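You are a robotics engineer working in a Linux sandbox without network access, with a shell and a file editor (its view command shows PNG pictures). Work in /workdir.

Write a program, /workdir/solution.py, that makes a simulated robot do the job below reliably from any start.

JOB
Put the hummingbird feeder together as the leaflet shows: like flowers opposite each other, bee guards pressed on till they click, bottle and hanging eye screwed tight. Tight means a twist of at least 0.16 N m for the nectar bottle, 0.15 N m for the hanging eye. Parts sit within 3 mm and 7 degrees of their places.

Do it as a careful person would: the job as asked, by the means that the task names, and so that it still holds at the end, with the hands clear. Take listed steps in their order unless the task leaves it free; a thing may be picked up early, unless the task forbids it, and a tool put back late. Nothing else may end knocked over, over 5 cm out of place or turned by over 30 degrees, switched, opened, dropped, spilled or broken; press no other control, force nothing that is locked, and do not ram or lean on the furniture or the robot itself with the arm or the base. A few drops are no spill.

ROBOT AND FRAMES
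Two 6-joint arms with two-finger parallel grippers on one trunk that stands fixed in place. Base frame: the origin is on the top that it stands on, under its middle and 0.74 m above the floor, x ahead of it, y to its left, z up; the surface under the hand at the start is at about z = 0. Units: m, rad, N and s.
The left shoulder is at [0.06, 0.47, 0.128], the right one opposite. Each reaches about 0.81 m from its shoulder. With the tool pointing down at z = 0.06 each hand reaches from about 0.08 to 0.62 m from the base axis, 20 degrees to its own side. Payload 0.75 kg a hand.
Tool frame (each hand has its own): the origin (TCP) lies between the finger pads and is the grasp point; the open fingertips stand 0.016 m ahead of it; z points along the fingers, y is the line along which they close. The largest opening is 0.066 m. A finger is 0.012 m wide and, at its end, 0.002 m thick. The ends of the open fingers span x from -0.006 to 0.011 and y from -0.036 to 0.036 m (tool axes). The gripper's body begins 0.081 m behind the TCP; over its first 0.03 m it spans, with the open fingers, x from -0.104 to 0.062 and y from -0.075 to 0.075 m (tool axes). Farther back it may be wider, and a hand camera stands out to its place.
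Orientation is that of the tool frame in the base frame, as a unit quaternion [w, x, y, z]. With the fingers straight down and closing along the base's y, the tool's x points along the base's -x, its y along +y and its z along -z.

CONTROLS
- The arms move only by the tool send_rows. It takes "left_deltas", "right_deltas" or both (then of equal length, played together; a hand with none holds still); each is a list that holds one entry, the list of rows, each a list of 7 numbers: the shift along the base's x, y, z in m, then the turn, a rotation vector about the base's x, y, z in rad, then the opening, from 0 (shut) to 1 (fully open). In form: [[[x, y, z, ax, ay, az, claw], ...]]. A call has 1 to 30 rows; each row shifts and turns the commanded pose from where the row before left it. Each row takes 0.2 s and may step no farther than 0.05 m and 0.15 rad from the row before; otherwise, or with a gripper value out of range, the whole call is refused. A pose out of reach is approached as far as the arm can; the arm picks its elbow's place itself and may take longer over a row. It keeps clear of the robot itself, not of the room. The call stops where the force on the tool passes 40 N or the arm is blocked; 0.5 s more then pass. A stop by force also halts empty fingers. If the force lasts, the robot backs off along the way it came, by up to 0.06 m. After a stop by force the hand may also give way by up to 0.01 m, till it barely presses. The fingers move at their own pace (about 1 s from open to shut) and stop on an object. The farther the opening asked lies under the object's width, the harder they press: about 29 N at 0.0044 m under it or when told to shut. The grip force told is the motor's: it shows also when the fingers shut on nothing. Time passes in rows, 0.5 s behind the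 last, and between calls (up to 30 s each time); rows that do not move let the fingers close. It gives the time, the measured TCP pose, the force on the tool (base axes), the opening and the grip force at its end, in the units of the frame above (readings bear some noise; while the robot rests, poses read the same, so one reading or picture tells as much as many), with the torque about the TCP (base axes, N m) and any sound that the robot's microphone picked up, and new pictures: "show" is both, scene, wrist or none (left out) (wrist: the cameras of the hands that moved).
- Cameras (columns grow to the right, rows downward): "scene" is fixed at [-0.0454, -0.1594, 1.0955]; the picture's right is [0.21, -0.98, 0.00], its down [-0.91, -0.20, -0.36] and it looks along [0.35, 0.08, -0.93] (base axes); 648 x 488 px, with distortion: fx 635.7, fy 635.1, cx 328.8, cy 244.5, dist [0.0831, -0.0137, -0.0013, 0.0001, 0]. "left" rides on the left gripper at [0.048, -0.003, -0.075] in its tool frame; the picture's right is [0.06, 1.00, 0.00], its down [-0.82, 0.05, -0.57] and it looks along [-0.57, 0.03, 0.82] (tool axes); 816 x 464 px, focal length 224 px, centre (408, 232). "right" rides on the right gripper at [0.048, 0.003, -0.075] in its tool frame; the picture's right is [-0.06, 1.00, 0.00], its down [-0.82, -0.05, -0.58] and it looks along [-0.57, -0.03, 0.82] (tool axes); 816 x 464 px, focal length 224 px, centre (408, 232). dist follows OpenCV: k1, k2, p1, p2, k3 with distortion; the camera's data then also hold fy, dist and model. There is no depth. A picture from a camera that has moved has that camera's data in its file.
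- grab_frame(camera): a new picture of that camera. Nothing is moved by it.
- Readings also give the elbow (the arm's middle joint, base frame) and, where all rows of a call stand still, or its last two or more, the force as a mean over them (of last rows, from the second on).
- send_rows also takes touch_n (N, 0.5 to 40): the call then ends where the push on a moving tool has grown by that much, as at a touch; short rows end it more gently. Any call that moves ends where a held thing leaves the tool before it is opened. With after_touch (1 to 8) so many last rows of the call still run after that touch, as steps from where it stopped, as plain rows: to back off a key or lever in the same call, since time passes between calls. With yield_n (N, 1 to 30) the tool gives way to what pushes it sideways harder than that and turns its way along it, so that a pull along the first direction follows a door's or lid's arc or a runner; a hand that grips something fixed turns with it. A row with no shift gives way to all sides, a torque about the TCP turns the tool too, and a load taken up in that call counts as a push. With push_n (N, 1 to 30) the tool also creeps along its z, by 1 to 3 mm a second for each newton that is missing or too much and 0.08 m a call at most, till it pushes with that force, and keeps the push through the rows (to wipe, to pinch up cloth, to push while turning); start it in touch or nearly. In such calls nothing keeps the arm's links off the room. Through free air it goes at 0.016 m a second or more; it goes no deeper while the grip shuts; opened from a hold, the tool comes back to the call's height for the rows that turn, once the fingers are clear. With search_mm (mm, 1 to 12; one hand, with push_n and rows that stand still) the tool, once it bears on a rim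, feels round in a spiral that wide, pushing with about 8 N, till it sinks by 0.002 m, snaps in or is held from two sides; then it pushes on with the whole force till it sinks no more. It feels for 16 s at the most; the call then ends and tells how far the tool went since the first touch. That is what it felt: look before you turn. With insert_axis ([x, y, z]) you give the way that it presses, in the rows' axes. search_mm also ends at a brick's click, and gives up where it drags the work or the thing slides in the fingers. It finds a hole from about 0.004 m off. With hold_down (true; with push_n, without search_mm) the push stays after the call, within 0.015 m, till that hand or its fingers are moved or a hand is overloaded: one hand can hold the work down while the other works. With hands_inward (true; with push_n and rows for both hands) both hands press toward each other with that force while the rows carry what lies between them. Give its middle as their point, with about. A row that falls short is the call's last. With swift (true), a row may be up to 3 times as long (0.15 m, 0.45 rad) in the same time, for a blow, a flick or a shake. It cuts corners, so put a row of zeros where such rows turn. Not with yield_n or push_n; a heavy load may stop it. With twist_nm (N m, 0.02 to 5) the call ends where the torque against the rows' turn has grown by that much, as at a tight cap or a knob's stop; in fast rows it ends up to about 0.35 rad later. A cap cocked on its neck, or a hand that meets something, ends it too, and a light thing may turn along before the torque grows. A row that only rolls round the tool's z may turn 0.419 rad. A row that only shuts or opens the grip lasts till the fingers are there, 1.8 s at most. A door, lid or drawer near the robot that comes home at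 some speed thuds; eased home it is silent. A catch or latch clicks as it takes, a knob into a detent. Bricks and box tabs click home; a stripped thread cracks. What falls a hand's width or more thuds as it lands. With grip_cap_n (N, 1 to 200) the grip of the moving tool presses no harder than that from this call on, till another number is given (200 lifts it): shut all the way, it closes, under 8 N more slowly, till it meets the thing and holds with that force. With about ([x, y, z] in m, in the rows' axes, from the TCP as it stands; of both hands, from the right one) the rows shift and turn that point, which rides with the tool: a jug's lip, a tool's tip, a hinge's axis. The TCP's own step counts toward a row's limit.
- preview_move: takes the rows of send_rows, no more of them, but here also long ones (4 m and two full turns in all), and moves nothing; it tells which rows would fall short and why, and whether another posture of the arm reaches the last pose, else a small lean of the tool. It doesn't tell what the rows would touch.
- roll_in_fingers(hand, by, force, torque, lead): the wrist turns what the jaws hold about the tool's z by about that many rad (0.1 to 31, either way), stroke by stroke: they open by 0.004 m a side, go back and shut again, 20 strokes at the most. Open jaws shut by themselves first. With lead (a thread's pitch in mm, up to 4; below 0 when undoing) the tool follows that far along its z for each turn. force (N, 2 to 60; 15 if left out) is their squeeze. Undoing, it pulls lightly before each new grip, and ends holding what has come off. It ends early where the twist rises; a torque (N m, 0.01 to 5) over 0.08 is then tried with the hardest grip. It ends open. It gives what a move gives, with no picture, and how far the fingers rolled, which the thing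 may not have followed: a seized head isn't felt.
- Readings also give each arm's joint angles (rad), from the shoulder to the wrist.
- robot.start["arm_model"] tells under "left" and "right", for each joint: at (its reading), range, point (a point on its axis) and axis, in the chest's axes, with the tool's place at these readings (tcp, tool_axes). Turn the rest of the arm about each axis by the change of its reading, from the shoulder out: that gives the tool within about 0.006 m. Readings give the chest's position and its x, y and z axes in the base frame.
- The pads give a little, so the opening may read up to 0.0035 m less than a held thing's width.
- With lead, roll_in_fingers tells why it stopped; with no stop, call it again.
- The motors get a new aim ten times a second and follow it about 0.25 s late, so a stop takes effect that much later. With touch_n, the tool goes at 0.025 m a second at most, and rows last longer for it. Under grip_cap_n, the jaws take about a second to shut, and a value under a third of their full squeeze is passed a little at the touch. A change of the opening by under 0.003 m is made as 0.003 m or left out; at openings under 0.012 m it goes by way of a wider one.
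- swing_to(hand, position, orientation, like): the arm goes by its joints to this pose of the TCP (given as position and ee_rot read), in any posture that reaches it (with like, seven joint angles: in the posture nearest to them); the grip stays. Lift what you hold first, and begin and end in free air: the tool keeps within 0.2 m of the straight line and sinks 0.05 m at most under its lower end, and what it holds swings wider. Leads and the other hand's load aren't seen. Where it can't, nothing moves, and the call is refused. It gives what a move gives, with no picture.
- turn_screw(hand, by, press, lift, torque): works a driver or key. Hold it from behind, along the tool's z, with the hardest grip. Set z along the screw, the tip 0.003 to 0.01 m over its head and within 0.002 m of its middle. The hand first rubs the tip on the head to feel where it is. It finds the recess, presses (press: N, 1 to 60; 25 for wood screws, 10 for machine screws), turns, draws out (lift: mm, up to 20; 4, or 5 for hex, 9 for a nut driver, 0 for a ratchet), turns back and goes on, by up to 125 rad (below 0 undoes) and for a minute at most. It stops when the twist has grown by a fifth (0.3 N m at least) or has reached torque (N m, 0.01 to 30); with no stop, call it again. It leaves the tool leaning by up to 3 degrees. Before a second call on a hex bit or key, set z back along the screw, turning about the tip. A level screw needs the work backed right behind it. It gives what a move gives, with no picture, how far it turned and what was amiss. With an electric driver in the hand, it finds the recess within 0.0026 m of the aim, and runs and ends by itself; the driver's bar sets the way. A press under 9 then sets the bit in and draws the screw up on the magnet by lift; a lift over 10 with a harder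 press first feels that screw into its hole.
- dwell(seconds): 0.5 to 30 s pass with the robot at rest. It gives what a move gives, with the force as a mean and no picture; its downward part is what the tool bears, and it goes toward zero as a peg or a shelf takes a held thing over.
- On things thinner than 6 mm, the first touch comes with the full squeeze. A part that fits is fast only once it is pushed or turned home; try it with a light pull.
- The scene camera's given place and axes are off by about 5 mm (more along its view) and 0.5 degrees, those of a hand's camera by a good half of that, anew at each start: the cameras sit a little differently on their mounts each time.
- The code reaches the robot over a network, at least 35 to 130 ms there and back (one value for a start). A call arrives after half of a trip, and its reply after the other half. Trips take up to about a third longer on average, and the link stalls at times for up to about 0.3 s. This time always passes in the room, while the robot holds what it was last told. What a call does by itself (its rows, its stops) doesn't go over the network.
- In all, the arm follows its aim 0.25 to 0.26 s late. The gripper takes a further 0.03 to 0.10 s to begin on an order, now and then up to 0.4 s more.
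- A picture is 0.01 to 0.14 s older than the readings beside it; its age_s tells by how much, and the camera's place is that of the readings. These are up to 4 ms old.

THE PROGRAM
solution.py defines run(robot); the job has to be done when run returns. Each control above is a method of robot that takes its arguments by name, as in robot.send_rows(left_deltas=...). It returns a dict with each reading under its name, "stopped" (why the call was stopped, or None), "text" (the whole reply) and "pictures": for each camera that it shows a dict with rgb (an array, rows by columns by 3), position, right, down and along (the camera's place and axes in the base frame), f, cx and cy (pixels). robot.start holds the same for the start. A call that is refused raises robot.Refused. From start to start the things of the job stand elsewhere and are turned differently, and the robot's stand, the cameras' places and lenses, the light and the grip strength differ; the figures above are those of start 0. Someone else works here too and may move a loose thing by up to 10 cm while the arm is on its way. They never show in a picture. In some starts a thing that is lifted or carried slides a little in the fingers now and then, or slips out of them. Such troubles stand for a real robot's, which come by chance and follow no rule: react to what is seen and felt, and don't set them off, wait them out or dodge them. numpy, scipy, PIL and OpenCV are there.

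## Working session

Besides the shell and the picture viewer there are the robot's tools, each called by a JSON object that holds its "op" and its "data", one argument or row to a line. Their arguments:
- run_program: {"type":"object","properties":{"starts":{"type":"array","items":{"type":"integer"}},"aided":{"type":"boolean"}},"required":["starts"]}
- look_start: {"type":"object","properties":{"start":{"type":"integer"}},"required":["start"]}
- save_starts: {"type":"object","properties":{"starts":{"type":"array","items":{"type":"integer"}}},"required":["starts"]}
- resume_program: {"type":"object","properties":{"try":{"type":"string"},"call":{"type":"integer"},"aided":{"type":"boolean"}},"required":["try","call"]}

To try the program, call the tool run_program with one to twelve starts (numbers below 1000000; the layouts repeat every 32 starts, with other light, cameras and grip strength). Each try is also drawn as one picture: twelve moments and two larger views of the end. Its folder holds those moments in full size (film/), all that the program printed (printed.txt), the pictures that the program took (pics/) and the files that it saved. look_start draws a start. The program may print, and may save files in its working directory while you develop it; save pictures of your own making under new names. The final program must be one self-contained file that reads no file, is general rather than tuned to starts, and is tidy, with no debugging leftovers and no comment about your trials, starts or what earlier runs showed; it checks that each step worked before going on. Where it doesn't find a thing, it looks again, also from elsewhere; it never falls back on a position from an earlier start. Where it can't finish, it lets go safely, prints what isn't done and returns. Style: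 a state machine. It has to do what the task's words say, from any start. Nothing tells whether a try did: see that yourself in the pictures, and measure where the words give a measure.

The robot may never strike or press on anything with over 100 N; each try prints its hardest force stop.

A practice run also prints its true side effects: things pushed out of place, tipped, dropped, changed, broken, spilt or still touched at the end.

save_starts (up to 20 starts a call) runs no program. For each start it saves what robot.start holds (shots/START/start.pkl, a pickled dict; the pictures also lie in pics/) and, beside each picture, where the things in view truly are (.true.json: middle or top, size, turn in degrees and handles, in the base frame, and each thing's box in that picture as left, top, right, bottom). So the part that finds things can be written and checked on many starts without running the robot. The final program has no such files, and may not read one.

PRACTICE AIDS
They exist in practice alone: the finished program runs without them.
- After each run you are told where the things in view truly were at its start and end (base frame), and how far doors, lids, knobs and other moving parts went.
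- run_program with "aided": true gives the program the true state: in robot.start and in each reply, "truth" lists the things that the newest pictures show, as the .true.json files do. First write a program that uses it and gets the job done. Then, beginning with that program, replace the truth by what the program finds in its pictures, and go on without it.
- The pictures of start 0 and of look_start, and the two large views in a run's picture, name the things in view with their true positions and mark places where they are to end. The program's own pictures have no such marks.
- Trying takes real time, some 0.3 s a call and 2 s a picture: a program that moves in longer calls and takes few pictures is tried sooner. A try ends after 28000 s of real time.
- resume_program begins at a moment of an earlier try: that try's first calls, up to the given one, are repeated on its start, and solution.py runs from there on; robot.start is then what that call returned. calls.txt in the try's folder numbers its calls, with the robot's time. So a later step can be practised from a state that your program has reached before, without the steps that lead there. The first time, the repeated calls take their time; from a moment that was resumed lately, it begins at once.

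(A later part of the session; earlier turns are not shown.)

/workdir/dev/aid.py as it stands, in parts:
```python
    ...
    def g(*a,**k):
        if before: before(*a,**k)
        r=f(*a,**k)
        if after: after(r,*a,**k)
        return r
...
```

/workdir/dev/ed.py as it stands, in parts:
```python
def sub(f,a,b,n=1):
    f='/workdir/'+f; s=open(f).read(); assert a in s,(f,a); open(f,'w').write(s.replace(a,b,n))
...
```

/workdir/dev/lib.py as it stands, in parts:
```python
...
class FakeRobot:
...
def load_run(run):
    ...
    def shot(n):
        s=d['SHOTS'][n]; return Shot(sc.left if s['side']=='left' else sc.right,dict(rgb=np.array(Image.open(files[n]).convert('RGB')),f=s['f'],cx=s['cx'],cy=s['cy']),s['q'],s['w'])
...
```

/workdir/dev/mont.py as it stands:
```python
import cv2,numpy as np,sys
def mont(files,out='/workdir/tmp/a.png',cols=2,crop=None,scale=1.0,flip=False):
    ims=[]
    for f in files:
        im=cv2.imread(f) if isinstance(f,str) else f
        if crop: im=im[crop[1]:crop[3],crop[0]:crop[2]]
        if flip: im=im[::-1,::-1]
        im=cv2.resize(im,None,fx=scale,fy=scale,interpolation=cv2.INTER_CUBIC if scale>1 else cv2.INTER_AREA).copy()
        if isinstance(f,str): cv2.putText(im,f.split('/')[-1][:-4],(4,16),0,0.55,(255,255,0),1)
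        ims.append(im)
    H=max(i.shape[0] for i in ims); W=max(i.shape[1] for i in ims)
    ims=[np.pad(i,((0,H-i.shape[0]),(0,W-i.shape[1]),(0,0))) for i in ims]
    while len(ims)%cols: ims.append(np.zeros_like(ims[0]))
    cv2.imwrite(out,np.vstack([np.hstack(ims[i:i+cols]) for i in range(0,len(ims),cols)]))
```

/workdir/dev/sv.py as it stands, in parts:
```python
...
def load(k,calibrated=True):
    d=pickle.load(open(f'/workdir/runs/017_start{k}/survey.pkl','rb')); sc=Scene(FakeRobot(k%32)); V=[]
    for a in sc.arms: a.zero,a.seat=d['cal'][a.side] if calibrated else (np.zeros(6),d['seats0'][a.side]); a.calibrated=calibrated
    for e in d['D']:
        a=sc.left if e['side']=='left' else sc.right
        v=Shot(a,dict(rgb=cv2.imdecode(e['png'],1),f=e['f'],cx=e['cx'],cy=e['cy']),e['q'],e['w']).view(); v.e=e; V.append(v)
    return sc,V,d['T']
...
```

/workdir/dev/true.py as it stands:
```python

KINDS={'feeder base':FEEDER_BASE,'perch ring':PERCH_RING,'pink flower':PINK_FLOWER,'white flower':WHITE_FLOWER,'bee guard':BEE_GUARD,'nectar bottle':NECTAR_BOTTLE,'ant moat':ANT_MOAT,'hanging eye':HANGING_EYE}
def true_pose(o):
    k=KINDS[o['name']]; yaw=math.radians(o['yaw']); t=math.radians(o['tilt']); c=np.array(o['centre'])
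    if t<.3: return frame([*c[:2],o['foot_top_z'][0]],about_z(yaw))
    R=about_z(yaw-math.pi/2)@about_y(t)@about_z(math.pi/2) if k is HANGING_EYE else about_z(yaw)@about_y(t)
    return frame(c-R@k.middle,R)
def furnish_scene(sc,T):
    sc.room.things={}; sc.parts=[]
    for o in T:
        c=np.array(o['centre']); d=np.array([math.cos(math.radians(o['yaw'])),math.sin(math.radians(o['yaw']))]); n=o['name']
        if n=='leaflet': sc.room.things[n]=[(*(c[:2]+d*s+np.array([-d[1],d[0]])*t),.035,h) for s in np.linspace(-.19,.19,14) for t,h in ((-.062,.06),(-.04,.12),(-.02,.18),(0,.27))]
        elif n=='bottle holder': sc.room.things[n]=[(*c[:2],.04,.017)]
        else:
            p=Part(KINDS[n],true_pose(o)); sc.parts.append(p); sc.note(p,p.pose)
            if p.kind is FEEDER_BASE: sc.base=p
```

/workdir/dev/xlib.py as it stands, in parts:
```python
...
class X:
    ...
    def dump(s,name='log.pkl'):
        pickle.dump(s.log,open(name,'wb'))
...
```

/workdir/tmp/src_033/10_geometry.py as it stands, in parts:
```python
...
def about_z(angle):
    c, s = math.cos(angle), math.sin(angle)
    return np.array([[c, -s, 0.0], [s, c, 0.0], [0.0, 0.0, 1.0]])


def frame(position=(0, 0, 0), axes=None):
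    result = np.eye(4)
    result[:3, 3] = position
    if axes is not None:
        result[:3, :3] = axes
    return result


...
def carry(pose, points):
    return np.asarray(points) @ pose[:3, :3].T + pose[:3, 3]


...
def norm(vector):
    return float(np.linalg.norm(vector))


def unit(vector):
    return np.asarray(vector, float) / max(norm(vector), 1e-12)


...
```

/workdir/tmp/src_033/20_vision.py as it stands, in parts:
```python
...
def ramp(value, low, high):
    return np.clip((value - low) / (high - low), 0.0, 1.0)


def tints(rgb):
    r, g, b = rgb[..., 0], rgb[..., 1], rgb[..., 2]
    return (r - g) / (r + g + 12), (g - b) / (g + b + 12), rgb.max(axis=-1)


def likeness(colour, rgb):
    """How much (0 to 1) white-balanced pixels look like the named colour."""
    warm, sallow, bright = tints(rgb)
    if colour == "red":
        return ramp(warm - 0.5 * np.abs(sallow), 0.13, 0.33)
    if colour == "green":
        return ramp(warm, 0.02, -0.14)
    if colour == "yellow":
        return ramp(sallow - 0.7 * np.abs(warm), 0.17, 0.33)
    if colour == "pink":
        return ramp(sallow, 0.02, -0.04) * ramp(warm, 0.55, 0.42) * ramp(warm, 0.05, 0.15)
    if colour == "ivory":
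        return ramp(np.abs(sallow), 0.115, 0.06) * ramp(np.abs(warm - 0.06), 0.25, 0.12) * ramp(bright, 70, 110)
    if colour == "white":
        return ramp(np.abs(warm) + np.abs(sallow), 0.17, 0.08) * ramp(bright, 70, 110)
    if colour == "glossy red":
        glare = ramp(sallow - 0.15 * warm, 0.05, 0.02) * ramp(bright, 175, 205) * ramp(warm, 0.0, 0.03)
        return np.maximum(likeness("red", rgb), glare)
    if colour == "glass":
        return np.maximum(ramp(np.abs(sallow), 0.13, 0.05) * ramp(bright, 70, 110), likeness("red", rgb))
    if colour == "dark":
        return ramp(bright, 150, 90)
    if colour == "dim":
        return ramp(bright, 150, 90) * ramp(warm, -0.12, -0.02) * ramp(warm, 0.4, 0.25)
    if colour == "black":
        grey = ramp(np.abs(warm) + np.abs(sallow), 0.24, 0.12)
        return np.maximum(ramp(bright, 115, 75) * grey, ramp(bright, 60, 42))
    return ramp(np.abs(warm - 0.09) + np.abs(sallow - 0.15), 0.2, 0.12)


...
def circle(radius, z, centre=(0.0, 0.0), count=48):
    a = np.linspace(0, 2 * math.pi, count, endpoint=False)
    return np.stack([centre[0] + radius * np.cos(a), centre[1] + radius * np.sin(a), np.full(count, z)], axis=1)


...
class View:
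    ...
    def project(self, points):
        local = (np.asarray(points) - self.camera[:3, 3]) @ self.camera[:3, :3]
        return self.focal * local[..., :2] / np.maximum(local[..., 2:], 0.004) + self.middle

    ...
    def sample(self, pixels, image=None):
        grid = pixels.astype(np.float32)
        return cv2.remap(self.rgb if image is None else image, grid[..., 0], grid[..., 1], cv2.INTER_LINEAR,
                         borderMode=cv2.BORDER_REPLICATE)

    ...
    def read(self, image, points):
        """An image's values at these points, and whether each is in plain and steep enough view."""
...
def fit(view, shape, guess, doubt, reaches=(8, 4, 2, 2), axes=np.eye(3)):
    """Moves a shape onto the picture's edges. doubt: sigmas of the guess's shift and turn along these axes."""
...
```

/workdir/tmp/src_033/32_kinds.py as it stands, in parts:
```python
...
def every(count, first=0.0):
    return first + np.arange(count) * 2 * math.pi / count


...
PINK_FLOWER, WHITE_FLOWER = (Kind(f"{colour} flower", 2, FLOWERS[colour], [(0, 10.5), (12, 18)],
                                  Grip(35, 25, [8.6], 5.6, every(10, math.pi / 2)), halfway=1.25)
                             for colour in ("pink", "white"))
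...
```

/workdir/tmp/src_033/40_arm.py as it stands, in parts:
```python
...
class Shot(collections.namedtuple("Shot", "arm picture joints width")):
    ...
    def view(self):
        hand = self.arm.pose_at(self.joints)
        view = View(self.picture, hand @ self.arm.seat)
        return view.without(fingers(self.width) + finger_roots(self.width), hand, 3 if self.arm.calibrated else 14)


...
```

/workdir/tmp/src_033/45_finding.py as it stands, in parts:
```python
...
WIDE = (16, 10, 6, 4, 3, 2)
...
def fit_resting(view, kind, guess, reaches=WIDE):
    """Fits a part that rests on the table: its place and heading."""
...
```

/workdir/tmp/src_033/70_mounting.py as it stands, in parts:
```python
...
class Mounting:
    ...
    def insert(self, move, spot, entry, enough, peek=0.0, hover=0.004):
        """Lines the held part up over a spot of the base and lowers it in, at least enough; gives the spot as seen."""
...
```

View /workdir/tmp/a.png

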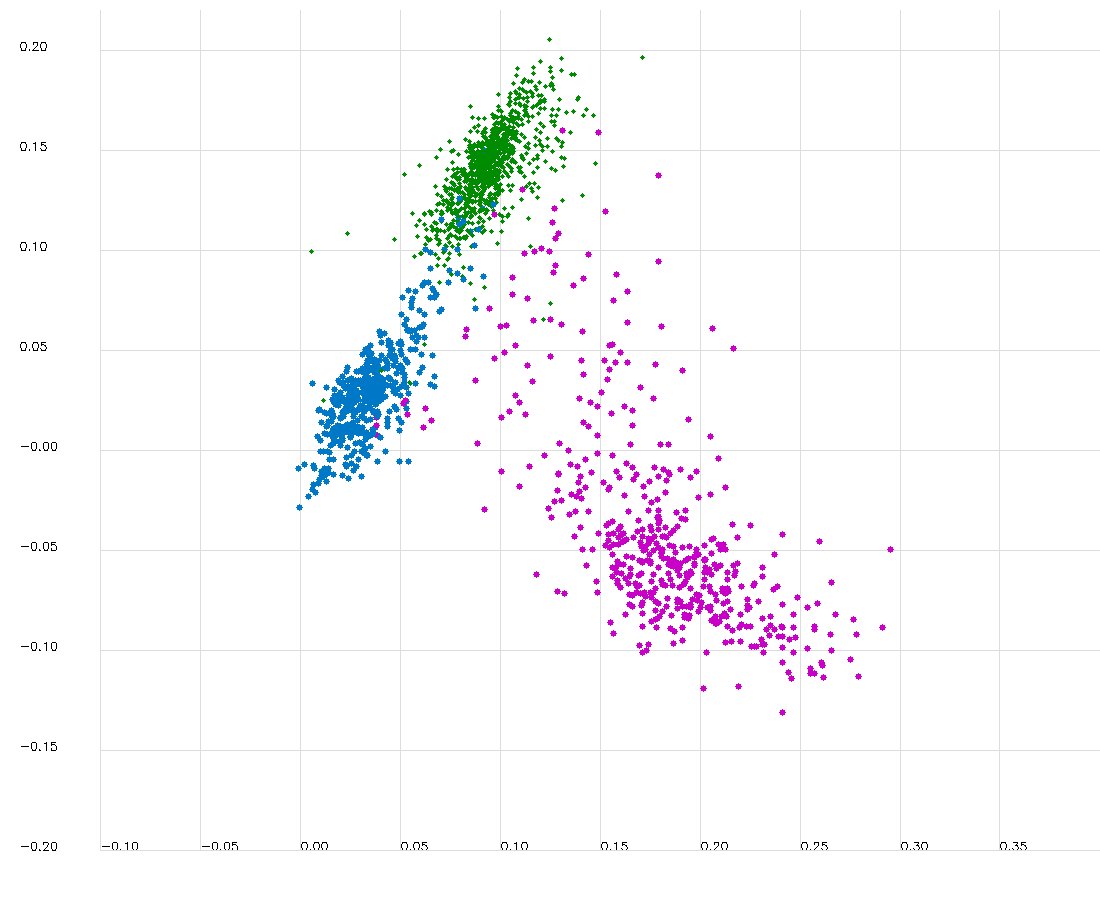

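```bash
cd /workdir; cat src/70_mounting.py
```

```text
# ----------------------------------------------------------------- mounting

RING_RELEASE, OVER_BASE, GUARD_HEIGHT = 0.0325, 0.038, 0.0145
PROBES = np.array([[0, 0, 0], [0, 0, 0], [1, 0, 0], [-1, 0, 0], [0, 1, 0], [0, -1, 0]]) * 0.0013
SEATED = [0.001, 0.001, 0.004, 0.05, 0.05, 0.1]
ROLL_END = 2.7
Thread = collections.namedtuple("Thread", "seat pitch length period")
THREADS = {NECTAR_BOTTLE: Thread(BOTTLE_SEAT, 0.003, 26, 0.01), HANGING_EYE: Thread(EYE_SEAT, 0.0012, 45, math.pi)}
TIGHT = 0.33


class Mounting:
    """Puts the parts on the base. Each method makes one move and checks it."""

    def __init__(self, scene, handling):
        self.scene, self.handling, self.base, self.arm = scene, handling, scene.base, scene.right

    def plan(self, part, spots, leans=(0.0,), arms=None, spins=every(24)):
        """A move that brings the part to one of these spots on the base; one that is out of reach is brought nearer."""
        def bonus(hand, spot):
            """The camera is to face the base's middle; for a thread the wrist is to have room to roll on."""
            if part.kind in THREADS:
                return -0.5 * self.arm.joints_for(hand)[5] if self.arm.ease(hand) > 0 else NEVER
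            return 0.8 * unit(-self.base.pose[:2, :2] @ spot[:2]) @ hand[:2, 0]

        def goals(grasp):
            poses = [(self.base.pose @ frame(spot, about_z(spin)), spot) for spot in spots for spin in spins]
            return [(bonus(pose @ grasp, spot), pose) for pose, spot in poses]

        move = self.handling.plan(part, arms or [self.arm], leans, goals, self.base.whole) if part.upright else None
        if move is None:
            self.handling.prepare(part)
        return move

    def locate_stud(self, view):
        """Where the picture has the end of the bottle's stud; the part under it tells its height."""
        under = self.scene.mounted(NECTAR_BOTTLE, ANT_MOAT)[-1]
        found = fit(view, under.shape, under.pose, [0.005, 0.005, 0.004] + [0.001] * 3, WIDE)
        if not found.good(0.45):
            raise Trouble(f"the {under.kind.name} is not where it was")
        end = carry(found.pose, UP * (STUD_END - under.seat[2, 3]))
        stud = fit(view, STUD, frame(end), [0.002, 0.002, 0.0003] + [0.001] * 3, (6, 4, 3, 2))
        return stud.pose[:3, 3] if under.kind is ANT_MOAT and stud.good(0.45, 12) else end

    def base_in(self, view):
        """The base's pose as a picture has it."""
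        found = self.scene.fit_base(view, self.base.pose)
        if not found.good(0.45, 40):
            raise Trouble("the base is not where it was")
        self.scene.note(self.base, levelled(found.pose))
        return found.pose

    def locate(self, view, spot):
        """Where the picture has a spot of the base or, once the bottle is on, the end of its stud."""
        return self.locate_stud(view) if self.scene.mounted(NECTAR_BOTTLE) else carry(self.base_in(view), spot)

    def locate_mark(self, view, spot, mark, origin):
        """Where the picture has a spot of the base, by a shape that stands under it at origin; None if none shows."""
        base = self.base_in(view)
        for pose in (base, spun_to_spouts(view, base, self.scene.mounted(*ON_SPOUTS))):
            close = fit_holes(view, mark, pose @ frame(origin), 0.006)
            if close.good(0.7, 12):
                seen = carry(close.pose, spot - origin)
                yaw = heading(seen - carry(base, UP * spot[2])) - heading(spot)
                self.scene.note(self.base, on_table(*self.base.place, yaw))
                return seen
        return None

    def peek_at(self, move, spot, peek):
        """Where a spot is seen past the held part, which is held back by peek, and farther if it covers a spout."""
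        for back in peek + np.array([0.0, 0.007, 0.014, 0.007]):
            expected = carry(self.base.pose, spot)
            move.arm.travel(move.hand_for(expected + UP * 0.02 - (move.goal @ move.grasp)[:3, 0] * back))
            view = self.handling.look_in_hand(move, 0.001)
            if move.part.kind not in ON_SPOUTS:
                return self.locate(view, spot)
            seen = self.locate_mark(view, spot, SPOUT, spot * [1, 1, 0])
            if seen is not None and norm(seen - expected) < 0.015:
                return seen
        raise Trouble(f"the spout for the {move.part.kind.name} is not to be seen")

    def insert(self, move, spot, entry, enough, peek=0.0, hover=0.004):
        """Lines the held part up over a spot of the base and lowers it in, at least enough; gives the spot as seen."""
        def off(target):
            return (arm.pose @ move.held)[:3, 3] - target

        def line_up(target):
            if (arm.pose @ move.held)[2, 2] < math.cos(0.22):
                raise Trouble(f"the {name} sits askew in the fingers")
            if norm(off(target)[:2]) > 0.0007 or off(target)[2] > hover + 0.004:
                arm.settle(move.hand_for(target + UP * hover), point=move.held[:3, 3])

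        arm, name = move.arm, move.part.kind.name
        for attempt, probe in enumerate(PROBES):
            target = self.peek_at(move, spot, peek + 0.004 * (attempt % 2) * (peek > 0)) + probe
            line_up(target)
            if not peek:
                target = self.locate(self.handling.look_in_hand(move, 0.001), spot) + probe
                line_up(target)
            above, push = arm.pose, arm.push
            arm.descend(shifted(above, -UP * (off(target)[2] + entry)), 0.002)
            on_rim = move.part.kind is BEE_GUARD and norm(off(target)[:2]) > 0.0015 and arm.push > push + 4
            depth, slipped = -off(target)[2], self.handling.slipped(move)
            depth = max(depth, -off(target)[2])
            if depth > enough and not slipped and not on_rim:
                return target
            arm.glide(shifted(above, UP * 0.01))
            if slipped:
                raise Trouble(f"the {name} has slipped in the fingers")
            if depth < -0.0045:
                raise Trouble(f"something is in the {name}'s way")
        raise Trouble(f"the {name} does not go in")

    def slip_on(self, move, spot, seat, peek):
        """Takes a part, slides it down over the pin that ends at the spot and lets it go on its seat."""
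        self.handling.take(move)
        target = self.insert(move, spot, 0.008, 0.0065, peek)
        move.arm.descend(move.hand_for(target + UP * (seat + 0.001 - spot[2])), 0.003, 0.002)
        self.release(move, frame([*spot[:2], seat], levelled(inverse(self.base.pose) @ move.goal)[:3, :3]), True)

    def sits(self, arm, part):
        """Whether a picture shows the part level on its seat, measured against the base where that is in view."""
        view, pose = arm.look(), part.pose
        if part.kind is BEE_GUARD:
            return fit_holes(view, SIEVE, pose, 0.005).good(0.7)
        base = self.scene.fit_base(view, self.base.pose)
        if base.good(0.45, 60):
            pose = base.pose @ part.seat
        if part.kind is PERCH_RING:
            view = view.without(ROUND_BASE.solids, pose @ inverse(part.seat))
        spins, agreement, play = (every(3) / 5, 0.58, 0.004) if part.kind in ON_SPOUTS else ([0.0], 0.42, 0.006)
        fits = [fit(view, part.close_shape, pose @ frame(axes=about_z(spin)), SEATED, (8, 5, 3, 2)) for spin in spins]
        found = max(fits, key=lambda option: option.agreement)
        return found.good(agreement) and found.pose[2, 3] - pose[2, 3] < play and found.pose[2, 2] > math.cos(0.12)

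    def release(self, move, seat, fast, aside=None):
        """Lets go of a part and checks that it sits there, if need be with a second look from higher up."""
        arm, part = move.arm, move.part
        self.handling.let_go(move, self.base.pose @ seat, aside)
        self.scene.mount(part, seat)
        if not self.sits(arm, part):
            arm.glide(shifted(arm.pose, UP * 0.015), 0.01)
            if not self.sits(arm, part):
                raise Trouble(f"the {part.kind.name} does not sit on its place")
        part.fast = fast

    def hand_over(self, spot):
        """A pose with the fingertips at a spot of the base and the camera towards the base's middle."""
        top = carry(self.base.pose, spot)
        hands = [frame(top, hand_axes(yaw)) @ frame(-TIP) for yaw in every(24)]
        return max(hands, key=lambda hand: self.handling.comfort(self.arm, hand, 0.0, self.base.whole)
                   + unit(self.base.place - top[:2]) @ hand[:2, 0])

    def inspect(self, part):
        """Looks again at a part that did not seem to sit; gives whether it does."""
        self.scene.use(self.arm)
        self.arm.opening = FULL_OPENING
        for height in (0.04, 0.07):
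            if not part.fast:
                self.arm.travel(self.hand_over(part.seat[:3, 3] + UP * (height + max(0.04 - part.seat[2, 3], 0.0))))
                if not self.scene.mounted(NECTAR_BOTTLE):
                    self.base_in(self.arm.look())
                part.fast = self.sits(self.arm, part)
        return part.fast

    def recheck(self, part):
        if not self.inspect(part):
            raise Trouble(f"the {part.kind.name} still does not sit on its place")

    def ring(self, ring):
        """The ring is let go with the fingertips just over the base, and brushed outwards so as not to hang on it."""
        move = self.plan(ring, [UP * RING_RELEASE], SMALL_LEANS[:7], self.scene.arms, every(8))
        if move:
            arm = move.arm
            self.handling.take(move)
            arm.travel(shifted(move.goal @ inverse(move.held), UP * 0.032))
            spin = inverse(levelled(self.base.pose)) @ move.goal
            for height in (0.013, 0.0):
                centre = self.locate(self.handling.look_in_hand(move), UP * OVER_BASE)
                hand = frame(centre, (self.base.pose @ spin)[:3, :3]) @ inverse(move.held)
                lowest = carry(hand, np.vstack(fingers(arm.width)))[:, 2].min()
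                arm.settle(shifted(hand, UP * (height + centre[2] - lowest)), 0.001)
            outwards = unit((hand[:3, 3] - centre) * [1, 1, 0])
            self.release(move, frame(UP * RING_SEAT, spin[:3, :3]), True, 0.007 * outwards)

    def brush(self, ring):
        """Pushes the wall of a ring that hangs on the base's shoulder outwards, one side after the other."""
        for side in circle(0.058, OVER_BASE, count=4):
            if self.inspect(ring):
                return
            hand, outwards = self.hand_over(side), self.base.pose[:3, :2] @ unit(side[:2]) * 0.012
            self.arm.opening = 0.0
            self.arm.travel(shifted(hand, UP * 0.025))
            self.arm.grip(0.0)
            for shift in (0.0, outwards, outwards + UP * 0.03):
                self.arm.glide(shifted(hand, shift), 0.003)
        self.recheck(ring)

    def flower(self, flower):
        """Like flowers go on opposite spouts."""
        taken = {round(heading(other.seat[:3, 3]) / (math.pi / 2) - 0.5) % 4: other.kind
                 for other in self.scene.mounted(PINK_FLOWER, WHITE_FLOWER)}
        spouts = [k for k in range(4) if k not in taken and taken.get((k + 2) % 4, flower.kind) is flower.kind
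                  and flower.kind not in (taken.get((k + 1) % 4), taken.get((k + 3) % 4))]
        move = self.plan(flower, [SPOUTS[k] + UP * SPOUT_TOP for k in spouts], SMALL_LEANS[:5])
        if move:
            spot = (inverse(self.base.pose) @ move.goal)[:3, 3]
            self.slip_on(move, spot, FLOWER_SEAT, 0.022)

    def guard(self, guard):
        """A guard slides down its spout by itself once its mouth is over the tip."""
        spouts = [spout for spout in SPOUTS
                  if all(norm(other.seat[:2, 3] - spout[:2]) > 0.01 for other in self.scene.mounted(BEE_GUARD))]
        move = self.plan(guard, [spout + UP * SPOUT_TOP for spout in spouts], SMALL_LEANS[:5])
        if move:
            spot = (inverse(self.base.pose) @ move.goal)[:3, 3]
            clicks = self.scene.link.clicks
            self.handling.take(move)
            self.insert(move, spot, 0.006, 0.0046, 0.014)
            clicked = self.scene.link.clicks > clicks
            self.release(move, frame([*spot[:2], GUARD_SEAT if clicked else GUARD_REST]), clicked)

    def press(self, guard):
        """Presses a guard with the shut fingertips, harder and harder, till it clicks."""
        arm, spot, clicks = self.arm, guard.seat[:3, 3] + UP * GUARD_HEIGHT, self.scene.link.clicks
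        self.scene.use(arm)
        arm.opening = 0.0
        for probe in PROBES[1:5]:
            hand, top = self.hand_over(spot), carry(self.base.pose, spot)
            arm.travel(shifted(hand, UP * 0.015 - hand[:3, 0] * 0.01))
            arm.grip(0.0, 40)
            view = arm.look()
            seen = self.locate_mark(view, spot, SIEVE, guard.seat[:3, 3])
            hand = shifted(hand, (self.locate(view, spot) if seen is None else seen) - top + 0.6 * probe)
            arm.settle(shifted(hand, UP * 0.003), 0.001)
            for push in (4, 10, 15, 20, 25, 29, 33):
                stopped = arm.bear(arm.solve(hand), push)
                guard.fast, sunk = self.scene.link.clicks > clicks, arm.pose[2, 3] < hand[2, 3] - 0.006
                if guard.fast or stopped or sunk:
                    break
            arm.anchor()
            arm.bear(arm.solve(hand), 0)
            arm.glide(shifted(hand, UP * 0.025))
            if guard.fast:
                guard.seat[2, 3] = GUARD_SEAT
                return
            if sunk:
                break
        raise Trouble("a bee guard has not clicked")

    def bottle(self, bottle):
        spot = UP * COLLAR_TOP
        move = self.plan(bottle, [spot])
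        if move:
            self.handling.take(move)
            self.insert(move, spot, 0.004, 0.0018, hover=0.006)
            self.screw(move)

    def moat(self, moat):
        spot = UP * STUD_END
        move = self.plan(moat, [spot])
        if move:
            self.slip_on(move, spot, MOAT_SEAT, 0.032)

    def eye(self, eye):
        """Starts the eye on its thread, holding it by the hub, where it cannot swing."""
        spot = UP * STUD_END
        move = self.plan(eye, [spot])
        if move:
            self.handling.take(move)
            for _ in range(3):
                self.insert(move, spot, 0.004, 0.001, 0.018)
                if self.catches(move):
                    self.release(move, self.on_thread(move, EYE_SEAT + 0.003), False)
                    return
            raise Trouble("the hanging eye does not catch its thread")

    def catches(self, move):
        """Gives the eye its first turn, about its own axis; gives whether the feeder then follows a light pull."""
        arm, hand = self.arm, self.arm.pose
        foot, rolls = frame((hand @ move.held)[:3, 3]), np.linspace(0, ROLL_END - arm.joints[5], 5)
        path = [foot @ frame(axes=about_z(-roll)) @ inverse(foot) @ hand for roll in rolls]
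        arm.must(arm.through([arm.bearing(arm.solve(pose), 9) for pose in path]), free=False)
        hand = arm.pose
        arm.glide(shifted(hand, UP * 0.01), 0.003)
        view, foot = self.handling.look_in_hand(move, 0.0015), (arm.pose @ move.held)[:3, 3]
        fits = [fit(view, MOAT, frame(foot - UP * gap), HIGH_UP, WIDE) for gap in (0.014, 0.026)]
        moat = max(fits, key=lambda found: found.merit)
        caught = moat.good(0.4) and foot[2] - moat.pose[2, 3] < 0.019
        arm.glide(hand if caught else shifted(hand, UP * 0.025), 0.003)
        return caught

    def on_thread(self, move, height):
        """The seat of a held part that is on its thread at this height; the base is noted to stand under it."""
        pose = move.arm.pose @ move.held
        self.scene.note(self.base, on_table(*pose[:2, 3], heading(self.base.pose[:3, 0])))
        return frame(UP * height, levelled(inverse(self.base.pose) @ pose)[:3, :3])

    def screw_again(self, part):
        """Takes a new grip on a part that is on its thread but not yet tight."""
        grasps = [grasp for grasp in part.grip.grasps(part.pose, 0.0) if self.arm.ease(part.pose @ grasp) > 0.05]
        if not grasps:
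            raise Trouble(f"the {part.kind.name} is out of reach")
        move = Move(self.arm, part, min(grasps, key=lambda grasp: self.arm.solve(part.pose @ grasp)[5]), part.pose)
        self.handling.seize(move)
        self.screw(move)

    def screw(self, move):
        """Turns the held part down its thread with the wrist, taking a new grip after each stroke, and tightens it."""
        arm, part, thread = self.arm, move.part, THREADS[move.part.kind]
        foot = (arm.pose @ move.held)[:3, 3]
        hand, travel, turned = frame([*foot[:2], 0.0], arm.pose[:3, :3]), max(foot[2] - thread.seat, 0.0), 0.0
        lowest, lead, tight = arm.pose[2, 3] - travel, thread.pitch / (2 * math.pi), False

        def joints(height, roll):
            return np.r_[arm.solve(shifted(hand, UP * height))[:5], roll]

        while not tight and turned < 1.5 * thread.length:
            height, start = arm.pose[2, 3], arm.joints[5]
            arm.bear(joints(height, start), 9)
            stopped = arm.bear(joints(height - lead * (ROLL_END - start), ROLL_END), 9, twist_nm=0.1)
            arm.anchor()
            height, roll, self.handling.carrying = arm.pose[2, 3], arm.joints[5], None
            turned += max(roll - start, 0.5)
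            self.scene.mount(part, self.on_thread(move, thread.seat))
            if stopped or turned > thread.length:
                tight = self.tighten(joints(height, roll))
            if not tight:
                roll = arm.joints[5]
                back = (roll + ROLL_END) % thread.period - ROLL_END if roll > -ROLL_END else roll
                self.regrip(move, joints(height, roll), joints(lowest + max(travel - lead * turned, 0.0), back))
        self.release(move, part.seat, tight)
        if not tight:
            raise Trouble(f"the {part.kind.name} is not screwed tight")

    def regrip(self, move, q, anew):
        self.arm.bear(q, 0)
        self.arm.grip(max(move.grip.opening, 0.046))
        self.arm.bear(anew, 0)
        self.arm.grip(0.0)
        self.handling.check_grip(move)

    def tighten(self, q):
        """Turns on till the wrist lags by the twist wanted, pressing so that the base does not turn along."""
        arm, tight = self.arm, False
        for push in (16, 21, 25):
            q[5] = arm.joints[5]
            arm.bear(q, push)
            for _ in range(8):
                q[5] += 0.012
                stopped = arm.bear(q, push)
                tight = (arm.aim[5] - arm.joints[5]) * STIFFNESS[5] > TIGHT
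                if tight or stopped:
                    break
            if tight or stopped:
                break
        arm.anchor()
        q[5] = arm.joints[5]
        arm.bear(q, 0)
        return tight
```

```bash
cd /workdir; cat src/60_handling.py
```

```text
# ----------------------------------------------------------------- handling

SMALL_LEANS = np.radians([0, 12, -12, 24, -24, 36, -36, 48, -48])
RIGHTING_LEANS, OVERTURNING_LEANS, LYING_LEANS = (np.radians([sign * lean for lean in range(*span) for sign in (1, -1)])
                                                  for span in ((45, 96, 5), (95, 146, 5), (50, 171, 10)))
MOST_COMFORT = 2.0
RING_REACH, WORK_REACH, FOOTPRINT = 0.62, 0.47, PERCH_RING.radius + 0.002
WORK_AREA = np.array([[x, y] for x in np.arange(0.08, 0.52, 0.015) for y in np.arange(-0.42, 0.3, 0.015)])


def backed(hand, distance):
    return hand @ frame(-UP * distance)


class Move:
    """A way to take a part with one arm and to bring it to a goal; held is the part's pose in the hand."""

    def __init__(self, arm, part, grasp, goal):
        self.arm, self.part, self.grasp, self.goal = arm, part, grasp, goal
        self.grip, self.overlap, self.held = part.grip, part.overlap(grasp), None

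    @property
    def gripped(self):
        return -0.0045 < self.arm.width - self.grip.width < 0.003

    def hand_for(self, spot):
        """The hand, turned as planned, that has the held part's foot at this spot."""
        return frame(spot, (self.goal @ self.grasp)[:3, :3]) @ frame(-self.held[:3, 3])


class Handling:
    """Plans and makes the moves of single parts."""

    def __init__(self, scene):
        self.scene, self.room, self.carrying = scene, scene.room, None
        self.latest, self.failed, self.hiders = [], [], [NECTAR_BOTTLE, ANT_MOAT, FEEDER_BASE]

    def comfort(self, arm, hand, opening, without, overlap=0.0, least=0.003):
        """How well a pose of the hand suits the arm's joints and the room; one that led to trouble suits less."""
        ease = arm.ease(hand)
        if ease >= 0.03:
            ease = min(ease, arm.ease(shifted(hand, UP * 0.03)), arm.ease(backed(hand, max(overlap, 0.04))))
        if ease < 0.03:
            return NEVER
        body = np.vstack([arm.body(hand), arm.body(backed(hand, 0.04))])
        pads = carry(hand, np.vstack(mirrored(FINGER, opening)))
        gap = min(self.room.gap(np.vstack([body, pads]), [*without, "table"]), body[:, 2].min(), 10 * pads[:, 2].min())
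        failures = sum(norm((pose - hand)[:3, 3]) < 0.03 and np.trace(pose[:3, :3].T @ hand[:3, :3]) > 2.75
                       for other, pose in self.failed if other is arm)
        return NEVER if gap < least else min(ease / 0.5, 1.0) + min(gap / 0.012, 1.0) - 0.5 * failures

    def pick(self, arm, part, pose, lean):
        """The score of the best grasp with this lean of a part at this pose, and that grasp."""
        options = [(NEVER, None)]
        for grasp in part.grip.grasps(pose, lean):
            hand = pose @ grasp
            low = carry(hand, np.vstack(mirrored(FINGER, part.grip.opening)))[:, 2].min()
            hand = shifted(hand, UP * max(0.0, 0.0015 - low))
            score = self.comfort(arm, hand, part.grip.opening, part.whole, part.overlap(grasp))
            options.append((score, inverse(pose) @ hand))
        return max(options, key=lambda option: option[0])

    def plan(self, part, arms, leans, goals, without=()):
        """The best move to one of goals(grasp), pairs of a bonus and a pose; None if there is none."""
        best, record = None, NEVER
        for arm, lean in itertools.product(arms, leans):
            taking, grasp = self.pick(arm, part, part.pose, lean)
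            if taking > NEVER:
                width, overlap = part.grip.width + 0.008, part.overlap(grasp)
                for bonus, goal in sorted(goals(grasp), key=lambda option: -option[0]):
                    score = taking + bonus - 2 * part.upright * abs(lean)
                    if score + MOST_COMFORT < record:
                        break
                    score += self.comfort(arm, goal @ grasp, width, [*part.whole, *without], overlap)
                    if score > record:
                        best, record = Move(arm, part, grasp, goal), score
        return best

    def handy_spots(self, part, count):
        """The best free places for a part, with their bonus: near the base, where the right hand works well."""
        right, base = self.scene.right, self.scene.base
        room = self.room.margin(WORK_AREA, [part]) - part.kind.radius - 0.012
        ranked = sorted(((25 * min(free, 0.05) - 12 * max(abs(right.distance(place) - 0.35) - 0.09, 0.0)
                          - 2 * norm(place - base.place) - norm(place - part.place), place)
                         for place, free in zip(WORK_AREA, room) if free > 0.008), key=lambda spot: -spot[0])
        spots = []
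        for bonus, place in ranked:
            if len(spots) < count and all(norm(place - other) > 0.045 for _, other in spots):
                spots.append((bonus, place))
        return spots

    def righting(self, part):
        """The best move that stands a lying part up, or else turns one that is on its head as far as halfway."""
        def goals(grasp):
            back = unit(np.cross(UP, grasp[:3, 2]))
            return [(bonus - 3 * tilt - 80 * drop,
                     shifted(part.kind.resting(place, about_z(yaw) @ turn(back * tilt)), UP * drop))
                    for tilt, drop in ends for bonus, place in spots for yaw in every(18)]

        spots = self.handy_spots(part, 8)
        if part.pose[2, 2] < -0.5:
            leans, ends = OVERTURNING_LEANS, [(part.kind.halfway, drop) for drop in (0.0, 0.006, 0.015)]
        else:
            leans, ends = RIGHTING_LEANS, [(tilt, 0.0) for tilt in np.arange(0, part.kind.slack + 0.001, 0.07)]
        return self.plan(part, self.scene.arms, leans, goals)

    def shifting(self, part):
        """The best move to a handier place; a lying part is to lie so that the right hand can stand it up."""
        goals = []
        for bonus, place in self.handy_spots(part, 50 if part.upright else 20):
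            for yaw in every(12):
                goal = part.kind.resting(place, about_z(yaw) @ part.pose[:3, :3])
                if not part.upright:
                    chance = max(self.pick(self.scene.right, part, goal, lean)[0] for lean in np.radians([55, -55]))
                    goals.append((bonus + max(chance, -3.0), goal))
                elif norm(place - part.place) > 0.03:
                    goals.append((bonus, goal))
        return self.plan(part, self.scene.arms, SMALL_LEANS if part.upright else LYING_LEANS, lambda grasp: goals)

    def apart(self, part, place):
        """How far a part is from a place on the table."""
        return min(norm(place - disc[:2]) - disc[2] for piece in part.whole for disc in self.room.things[piece])

    def in_the_way(self, parts, place, spare):
        return [part for part in parts if self.apart(part, place) < FOOTPRINT + spare]

    def relocation(self, arm, reach, movable=()):
        """The best move of the base towards an arm's reach; movable parts may be in the way at the goal."""
        def cost(place):
            far = arm.distance(place) - reach + 0.01
            crowd = len(self.in_the_way(movable, place, 0.012)) + 0.3 * len(self.in_the_way(movable, place, 0.03))
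            crowd += any(part.kind is NECTAR_BOTTLE for part in self.in_the_way(movable, place, 0.04))
            return crowd + 5 * norm(place - base.place) + 6 * abs(far + 0.04) + (far > -0.01) * (4 + 40 * far)

        base = self.scene.base
        farthest = max(reach, arm.distance(base.place) - 0.03)
        margins = self.room.margin(WORK_AREA, [*base.whole, *movable])
        spots = [(-cost(place), place) for place, free in zip(WORK_AREA, margins)
                 if free > FOOTPRINT + 0.01 and norm(place) > 0.18 and 0.3 < arm.distance(place) < farthest]
        goals = [(bonus - 0.2 * abs(wrap(spin)), on_table(*place, heading(base.pose[:3, 0]) + spin))
                 for bonus, place in spots for spin in every(12)]
        return self.plan(base, self.scene.arms, SMALL_LEANS, lambda grasp: goals, movable)

    def clearing(self, parts, place, radius):
        """A move that takes one of the parts out of a circle on the table."""
        def removal(part):
            if part is self.scene.base:
                return self.relocation(self.scene.right, WORK_REACH)
            return part.kind.slack and not part.upright and self.righting(part) or self.shifting(part)

        self.room.things["reserved"] = [(*place, radius, -1.0)]
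        move = next(filter(None, map(removal, parts)), None)
        del self.room.things["reserved"]
        return move

    def prepare(self, part):
        """Stands a part up or brings it to a handier place, or else moves a neighbour that keeps the hands from it."""
        others = sorted(self.scene.loose(*LOOSE_KINDS), key=lambda other: self.apart(other, part.place))
        others.append(self.scene.base)
        near = [other for other in others if other is not part and self.apart(other, part.place) < 0.08]
        move = None if part.upright else self.righting(part)
        move = move or self.shifting(part) or self.clearing(near, part.place, 0.08)
        if move is None:
            if part.kind in SMALL_KINDS:
                self.lay_aside(part.kind, carry(part.pose, part.kind.skin), [part])
            raise Trouble(f"neither hand can take the {part.kind.name} as it lay")
        self.set_down(move)

    def uncover(self):
        """Moves the next of the big parts aside, as it may hide a small one."""
        for kind in self.hiders:
            parts = [self.scene.base] if kind is FEEDER_BASE else self.scene.loose(kind)
            move = self.clearing(parts, parts[0].place, 0.05) if parts else None
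            if move:
                self.set_down(move)
                self.hiders = [other for other in self.hiders if other is not kind] + [kind]
                return

    def pinch(self, cells, without):
        """The best pose of the right hand round a lump of these cells, and the opening for it."""
        arm, middle, options = self.scene.right, cells.mean(axis=0), []
        for yaw, lean, depth in itertools.product(every(24), SMALL_LEANS[:5], (0.009, 0.007, 0.005, 0.003, 0.001)):
            axes = hand_axes(yaw, lean)
            across = (cells - middle) @ axes[:, 1]
            hand = frame(middle - UP * depth + axes[:, 1] * (across.min() + across.max()) / 2, axes) @ frame(-TIP)
            opening = min(np.ptp(across) + 0.012, FULL_OPENING)
            score = self.comfort(arm, hand, opening, without, least=0.0005) + 200 * depth - 30 * opening - abs(lean)
            options.append((score, hand, opening))
        return max(options, key=lambda option: option[0])

    def lay_aside(self, kind, cells, without=()):
        """Takes a small part that fills these cells, however it lies, and lays it on a free place of the table."""
        arm, (score, hand, opening) = self.scene.right, self.pinch(cells, without)
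        ends = [frame([*place, kind.radius], hand_axes(yaw)) @ frame(-TIP)
                for _, place in self.handy_spots(Part(NECTAR_BOTTLE, hand), 4) for yaw in every(8)]
        if score == NEVER or not ends:
            raise Trouble(f"the fingers cannot get round the {kind.name}")
        end = max(ends, key=lambda pose: self.comfort(arm, pose, opening, []))
        self.scene.use(arm)
        self.latest, arm.opening = [(arm, hand)], opening
        arm.travel(backed(hand, 0.04))
        arm.settle(backed(hand, 0.02), 0.0015, 3, -hand[:3, 2] * 0.008)
        arm.glide(hand, 0.004)
        arm.grip(0.0, 20)
        if arm.width < 0.004:
            raise Trouble(f"the fingers do not hold the {kind.name}")
        arm.glide(shifted(arm.pose, UP * 0.04), 0.006)
        arm.load = carry(inverse(hand), cells[spread(cells, 20)])
        arm.travel(shifted(end, UP * 0.025))
        arm.descend(end, 0.004)
        arm.grip(opening)

    def rescue(self, kind):
        """Lays aside a part that lies anyhow on the feeder, unless it stands on the stud; False if none is seen."""
        cells = self.scene.stray(kind)
        if cells is None:
            return False
        if cells[:, 2].max() > STUD_END and norm(cells[:, :2].mean(axis=0) - self.scene.base.place) < 0.006:
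            self.scene.mount(Part(kind, np.eye(4)), frame(RESTS[kind][0]))
        else:
            self.lay_aside(kind, cells)
        return True

    def stage(self, arm, reach):
        """One move towards having the base within an arm's reach, with room for the ring; False if that is so."""
        base = self.scene.base
        movable = [part for part in self.scene.loose(*LOOSE_KINDS) if part.kind is not PERCH_RING]
        while True:
            free = base.riders or self.room.margin(base.place[None], base.whole + movable)[0] > FOOTPRINT
            if free and arm.distance(base.place) < reach:
                move, place = None, base.place
                blocking = [] if base.riders else self.in_the_way(movable, base.place, 0.0)
                if not blocking:
                    return False
            else:
                move = self.relocation(arm, reach, movable)
                if move is None:
                    raise Trouble("there is no place for the base")
                place, blocking = move.goal[:2, 3], self.in_the_way(movable, move.goal[:2, 3], 0.012)
            move = self.clearing(blocking, place, FOOTPRINT) if blocking else move
            if move:
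                self.set_down(move)
                return True
            movable = [part for part in movable if part not in blocking]

    def seize(self, move):
        """Lines up over the part till two looks at it agree, and grips it."""
        arm, part, grip = move.arm, move.part, move.grip
        self.latest = [(arm, pose @ move.grasp) for pose in (part.pose, move.goal)]
        self.scene.use(arm)
        arm.opening, planned, axis = grip.opening, part.place, part.pose[:3, 2]
        for look in range(5):
            hover = backed(part.pose @ move.grasp, move.overlap + (0.0 if look else 0.04))
            arm.travel(hover if arm.ease(hover) > 0 else backed(part.pose @ move.grasp, move.overlap))
            before = part.place
            self.scene.sight(arm, part)
            if norm(part.place - planned) > 0.025 or angle_between(part.pose[:3, 2], axis) > 0.4:
                raise Surprise
            if look and norm(part.place - before) < 0.002:
                break
        hand = part.pose @ move.grasp
        arm.settle(backed(hand, move.overlap - 0.008), 0.0015, 3, -hand[:3, 2] * 0.008)
        arm.glide(hand, 0.004)
        if norm(arm.pose[:3, 3] - hand[:3, 3]) > 0.003:
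            arm.settle(hand, 0.002, 2, -hand[:3, 2] * 0.02)
        arm.grip(0.0, grip.force)
        held = inverse(arm.pose) @ part.pose
        move.held = shifted(held, [0.0, -carry(held @ move.grasp, grip.pad)[1], 0.0])
        self.check_grip(move)

    def take(self, move):
        self.seize(move)
        self.carrying, move.arm.load = move, carry(move.held, move.part.hull)
        self.scene.lift(move.part)
        move.arm.glide(shifted(move.arm.pose, UP * 0.025), 0.01)
        self.look_in_hand(move)

    def check_grip(self, move):
        if not move.gripped:
            raise Trouble(f"the fingers do not hold the {move.part.kind.name} rightly")

    def look_in_hand(self, move, tolerance=0.0):
        """Notes how the part sits in the fingers, if that has changed; gives the view without the part."""
        self.check_grip(move)
        view = move.arm.look()
        held = self.scene.in_hand(move.arm, move.part, move.held, view)
        if norm((held - move.held)[:3, 3]) > tolerance:
            move.held = held
        return view.without(move.part.kind.lying_shape.solids, move.arm.pose @ held)

    def slipped(self, move):
        """Whether the held part has swung or been pushed back in the fingers since the last look."""
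        before = move.held
        self.look_in_hand(move, 0.0015)
        across, _, out = carry(move.held @ inverse(before), move.grip.pad) - move.grip.pad
        return angle_between(before[:3, 2], move.held[:3, 2]) > 0.15 or math.hypot(0.7 * across, min(out, 0.0)) > 0.0027

    def let_go(self, move, pose, aside=None):
        """Opens a little, brushes aside if asked to, and backs off along the fingers."""
        arm = move.arm
        arm.grip(arm.width + 0.009)
        self.carrying, arm.load = None, arm.load[:0]
        self.scene.note(move.part, pose)
        if aside is not None:
            arm.glide(shifted(arm.pose, aside), 0.002)
        arm.glide(backed(arm.pose, move.overlap), 0.01)

    def set_down(self, move):
        self.take(move)
        self.lower(move)
        if move.part.shape is not CAP:
            self.scene.sight(move.arm, move.part)

    def lower(self, move):
        """Sets the held part on the table at the move's goal."""
        arm = move.arm
        arm.travel(shifted(move.goal @ inverse(move.held), UP * 0.02))
        self.look_in_hand(move)
        hand = move.goal @ inverse(move.held)
        arm.descend(hand, 0.004)
        arm.bear(arm.joints, 0)
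        pose = arm.pose @ move.held
        self.let_go(move, levelled(pose) if pose[2, 2] > 0.9 else pose)

    def free_hands(self):
        """Puts what is still held back where it was taken, opens both hands and takes them home."""
        move, self.failed, self.latest = self.carrying, self.failed + self.latest, []
        if move and move.gripped:
            try:
                move.arm.anchor()
                move.arm.glide(shifted(move.arm.pose, UP * 0.02), 0.01)
                move.goal = move.part.pose
                self.lower(move)
            except Trouble as trouble:
                print(f"While putting the {move.part.kind.name} back: {trouble}")
        self.carrying = None
        for arm in self.scene.arms:
            arm.anchor()
            arm.grip(arm.width + 0.012)
            arm.load = arm.load[:0]
            away = backed(arm.pose, 0.05)
            if self.room.gap(arm.outline(arm.pose)) < 0.03 and arm.ease(away) > 0:
                arm.glide(away, 0.01)
            arm.travel(arm.home)
```

```bash
cd /workdir/dev; cat > q4.py <<'E'
from lib import *
import lib,os
old=lib.likeness
def mk(lo,hi,w0,w1):
    def f(colour,rgb):
        o=old(colour,rgb)
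        if colour!='pink': return o
        warm,sallow,bright=tints(rgb)
        return np.maximum(o,ramp(1.5*warm-sallow,lo,hi)*ramp(warm,w0,w1)*ramp(bright,100,140))
    return f
def mk2(lo,hi):
    def f(colour,rgb):
        if colour!='pink': return old(colour,rgb)
        warm,sallow,bright=tints(rgb)
        return ramp(1.5*warm-sallow,lo,hi)*ramp(sallow+0.4*(warm-0.1)*(warm<0.25)+0.06*(warm>=0.25),0.10,0.04)*ramp(warm,0.55,0.42)
    return f
V=[old,mk(.04,.12,.22,.16),mk(.05,.16,.22,.16),mk(.03,.10,.19,.14),mk2(.04,.13)]
rows=[]
runs=[r for r in sorted(os.listdir('../runs')) if os.path.exists(f'../runs/{r}/rec.pkl') and int(r[:3])>=28][int(sys.argv[1])::2]
for run in runs:
    try: sc,d,shot=load_run(run)
    except Exception as e: continue
    cnt=collections.Counter()
    for n in sorted(d['SHOTS']):
        T=[o for o in d['SHOTS'][n]['truth'] or [] if o['name']=='pink flower' and o['tilt']<5]
        if not T or n>330: continue
        v=None
        for o in T:
            z=o['centre'][2]; where='table' if z<.008 else 'feeder' if abs(z-.04)<.002 else None
            if not where: continue
            v=v or shot(n).view(); P=true_pose(o)
            if v.read(v.hidden,carry(P,PINK_FLOWER.hull))[1].mean()<.8: continue
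            dist=norm(v.camera[:3,3]-P[:3,3]); steep=(v.camera[2,3]-P[2,3])/dist
            if where=='feeder' and (dist>.17 or any(g['name']=='bee guard' and g['centre'][2]>.03 for g in d['SHOTS'][n]['truth'])): continue
            key=where+('_near' if dist<.17 else '_far')
            if steep<.75 or (cnt[key]>5 and '207' not in run): continue
            cnt[key]+=1; res=[]
            for f in V:
                lib.likeness=f
                res.append(max(fit(v,PINK_FLOWER.shape,P@frame(axes=about_z(a)),[.01,.01,.002,.01,.01,.2],WIDE).agreement for a in every(3)/5))
            rows.append((run,n,key,res))
pickle.dump(rows,open(f'../tmp/pink{sys.argv[1]}.pkl','wb'))
E
export OMP_NUM_THREADS=1; timeout 570 python3 q4.py 0 & timeout 570 python3 q4.py 1; wait; python3 - <<'E'
import pickle,numpy as np
np.set_printoptions(precision=2,suppress=True,linewidth=200)
R=sum((pickle.load(open(f'/workdir/tmp/pink{i}.pkl','rb')) for i in (0,1)),[])
for k in ('table_far','table_near','feeder_near'):
    A=np.array([r[3] for r in R if r[2]==k]); print(k,len(A),'mean',A.mean(0),'<.4',(A<.4).sum(0),'<.58',(A<.58).sum(0))
for r in R:
    if '207' in r[0] and r[3][0]<.6: print(r[:3],np.array(r[3]))
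E
```

```text
table_far 318 mean [0.82 0.88 0.87 0.88 0.88] <.4 [13  1  1  1  1] <.58 [22  2  5  3  5]
table_near 245 mean [0.92 0.91 0.91 0.91 0.93] <.4 [3 4 3 3 3] <.58 [4 6 6 4 5]
feeder_near 212 mean [0.75 0.75 0.75 0.75 0.71] <.4 [2 2 2 2 6] <.58 [10 10  9  9 24]
('033_start207', 22, 'table_far') [0.1  0.87 0.9  0.96 0.93]
('033_start207', 26, 'table_far') [0.09 0.93 0.93 0.93 0.97]
('033_start207', 68, 'table_far') [0.11 0.92 0.88 0.99 0.99]
('033_start207', 70, 'table_far') [0.   0.84 0.67 0.89 0.76]
('033_start207', 88, 'table_far') [0.11 0.87 0.89 0.85 0.82]
('033_start207', 98, 'table_far') [0.   0.93 0.78 0.99 0.92]
('033_start207', 100, 'table_far') [0.   0.61 0.47 0.7  0.45]
('033_start207', 100, 'table_far') [0.41 0.77 0.77 0.77 0.82]
('033_start207', 207, 'feeder_near') [0.4  0.5  0.49 0.49 0.37]
('033_start207', 211, 'feeder_near') [0.52 0.63 0.59 0.66 0.45]
('033_start207', 273, 'table_far') [0.08 0.95 0.89 0.95 0.95]
```

```bash
cd /workdir; cat > tmp/p.py <<'E'
import sys; sys.path.insert(0,'/workdir/dev')
from ed import *
sub('src/20_vision.py','''def likeness(colour, rgb):''','''def rosiness(rgb):
    """How far pixels are tinted towards pink from the colours that lie between white and the wood's."""
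    warm, sallow, _ = tints(rgb)
    return 1.5 * warm - sallow


def likeness(colour, rgb):''')
sub('src/20_vision.py','''        return ramp(sallow, 0.02, -0.04) * ramp(warm, 0.55, 0.42) * ramp(warm, 0.05, 0.15)
''','''        pale = ramp(rosiness(rgb), 0.03, 0.1) * ramp(warm, 0.19, 0.14) * ramp(bright, 100, 140)
        return np.maximum(ramp(sallow, 0.02, -0.04) * ramp(warm, 0.55, 0.42) * ramp(warm, 0.05, 0.15), pale)
''')
E
python3 tmp/p.py; cd dev; cat > q5.py <<'E'
from lib import *
import os
rows=[]
runs=[r for r in sorted(os.listdir('../runs')) if os.path.exists(f'../runs/{r}/rec.pkl') and int(r[:3])>=26][int(sys.argv[1])::2]
for run in runs:
    try: sc,d,shot=load_run(run)
    except Exception as e: continue
    ns=sorted(d['SHOTS']); T={}
    first=[n for n in ns[:14] if d['SHOTS'][n]['side']=='left'][:6]+[n for n in ns[:12] if d['SHOTS'][n]['side']=='right'][:6]
    for n in first:
        for o in d['SHOTS'][n]['truth'] or []: T[(o['name'],round(o['centre'][0],2),round(o['centre'][1],2))]=o
    V=[shot(n).view() for n in first]
    for o in T.values():
        if 'flower' not in o['name']: continue
        P=true_pose(o); res={}
        for kind in (PINK_FLOWER,WHITE_FLOWER):
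            L=[]
            for v in V:
                seen=v.read(v.hidden,carry(P,kind.hull))[1].mean()
                if seen>.4:
                    f=max((fit_resting(v,kind,P@frame(axes=about_z(a))) for a in every(3)/5),key=lambda f:f.merit)
                    L.append((f.agreement,seen,unit(v.camera[:3,3]-P[:3,3])[2],np.median(rosiness(v.sample(v.project(carry(f.pose,circle(.01,.012,count=20)))[None])))))
            res[kind.name]=np.array(L)
        rows.append((run,o['name'],res))
pickle.dump(rows,open(f'../tmp/pink{sys.argv[1]}.pkl','wb'))
E
export OMP_NUM_THREADS=1; timeout 570 python3 q5.py 0 & timeout 570 python3 q5.py 1; wait; python3 - <<'E'
import pickle,numpy as np
np.set_printoptions(precision=2,suppress=True,linewidth=200)
R=sum((pickle.load(open(f'/workdir/tmp/pink{i}.pkl','rb')) for i in (0,1)),[])
for true in ('pink flower','white flower'):
  for asif in ('pink flower','white flower'):
    X=[];S=[]
    for run,name,res in R:
        L=res[asif]
        if name==true and len(L):
            w=L[:,0]**2*L[:,1]*L[:,2]+1e-6; s=((L[:,0]-.4)*L[:,1]*L[:,2]**2).sum(); S.append(s)
            if s>0: X.append((w@L[:,3]/w.sum()))
    X=np.sort(X); print(true,'as',asif,len(S),'support>0',len(X),'>.3',(np.array(S)>.3).sum(),'rosy low',X[:8],'high',X[-8:])
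E
```

```text
pink flower as pink flower 160 support>0 160 >.3 156 rosy low [0.12 0.12 0.14 0.18 0.21 0.21 0.23 0.23] high [0.48 0.49 0.5  0.5  0.5  0.51 0.51 0.52]
pink flower as white flower 160 support>0 160 >.3 149 rosy low [0.14 0.14 0.14 0.19 0.2  0.2  0.21 0.22] high [0.47 0.49 0.5  0.5  0.5  0.5  0.51 0.52]
white flower as pink flower 160 support>0 14 >.3 5 rosy low [0.04 0.05 0.05 0.05 0.05 0.05 0.05 0.06] high [0.05 0.06 0.06 0.06 0.06 0.06 0.07 0.07]
white flower as white flower 160 support>0 160 >.3 160 rosy low [-0. -0. -0.  0.  0.  0.  0.  0.] high [0.05 0.05 0.05 0.05 0.05 0.06 0.06 0.06]
```

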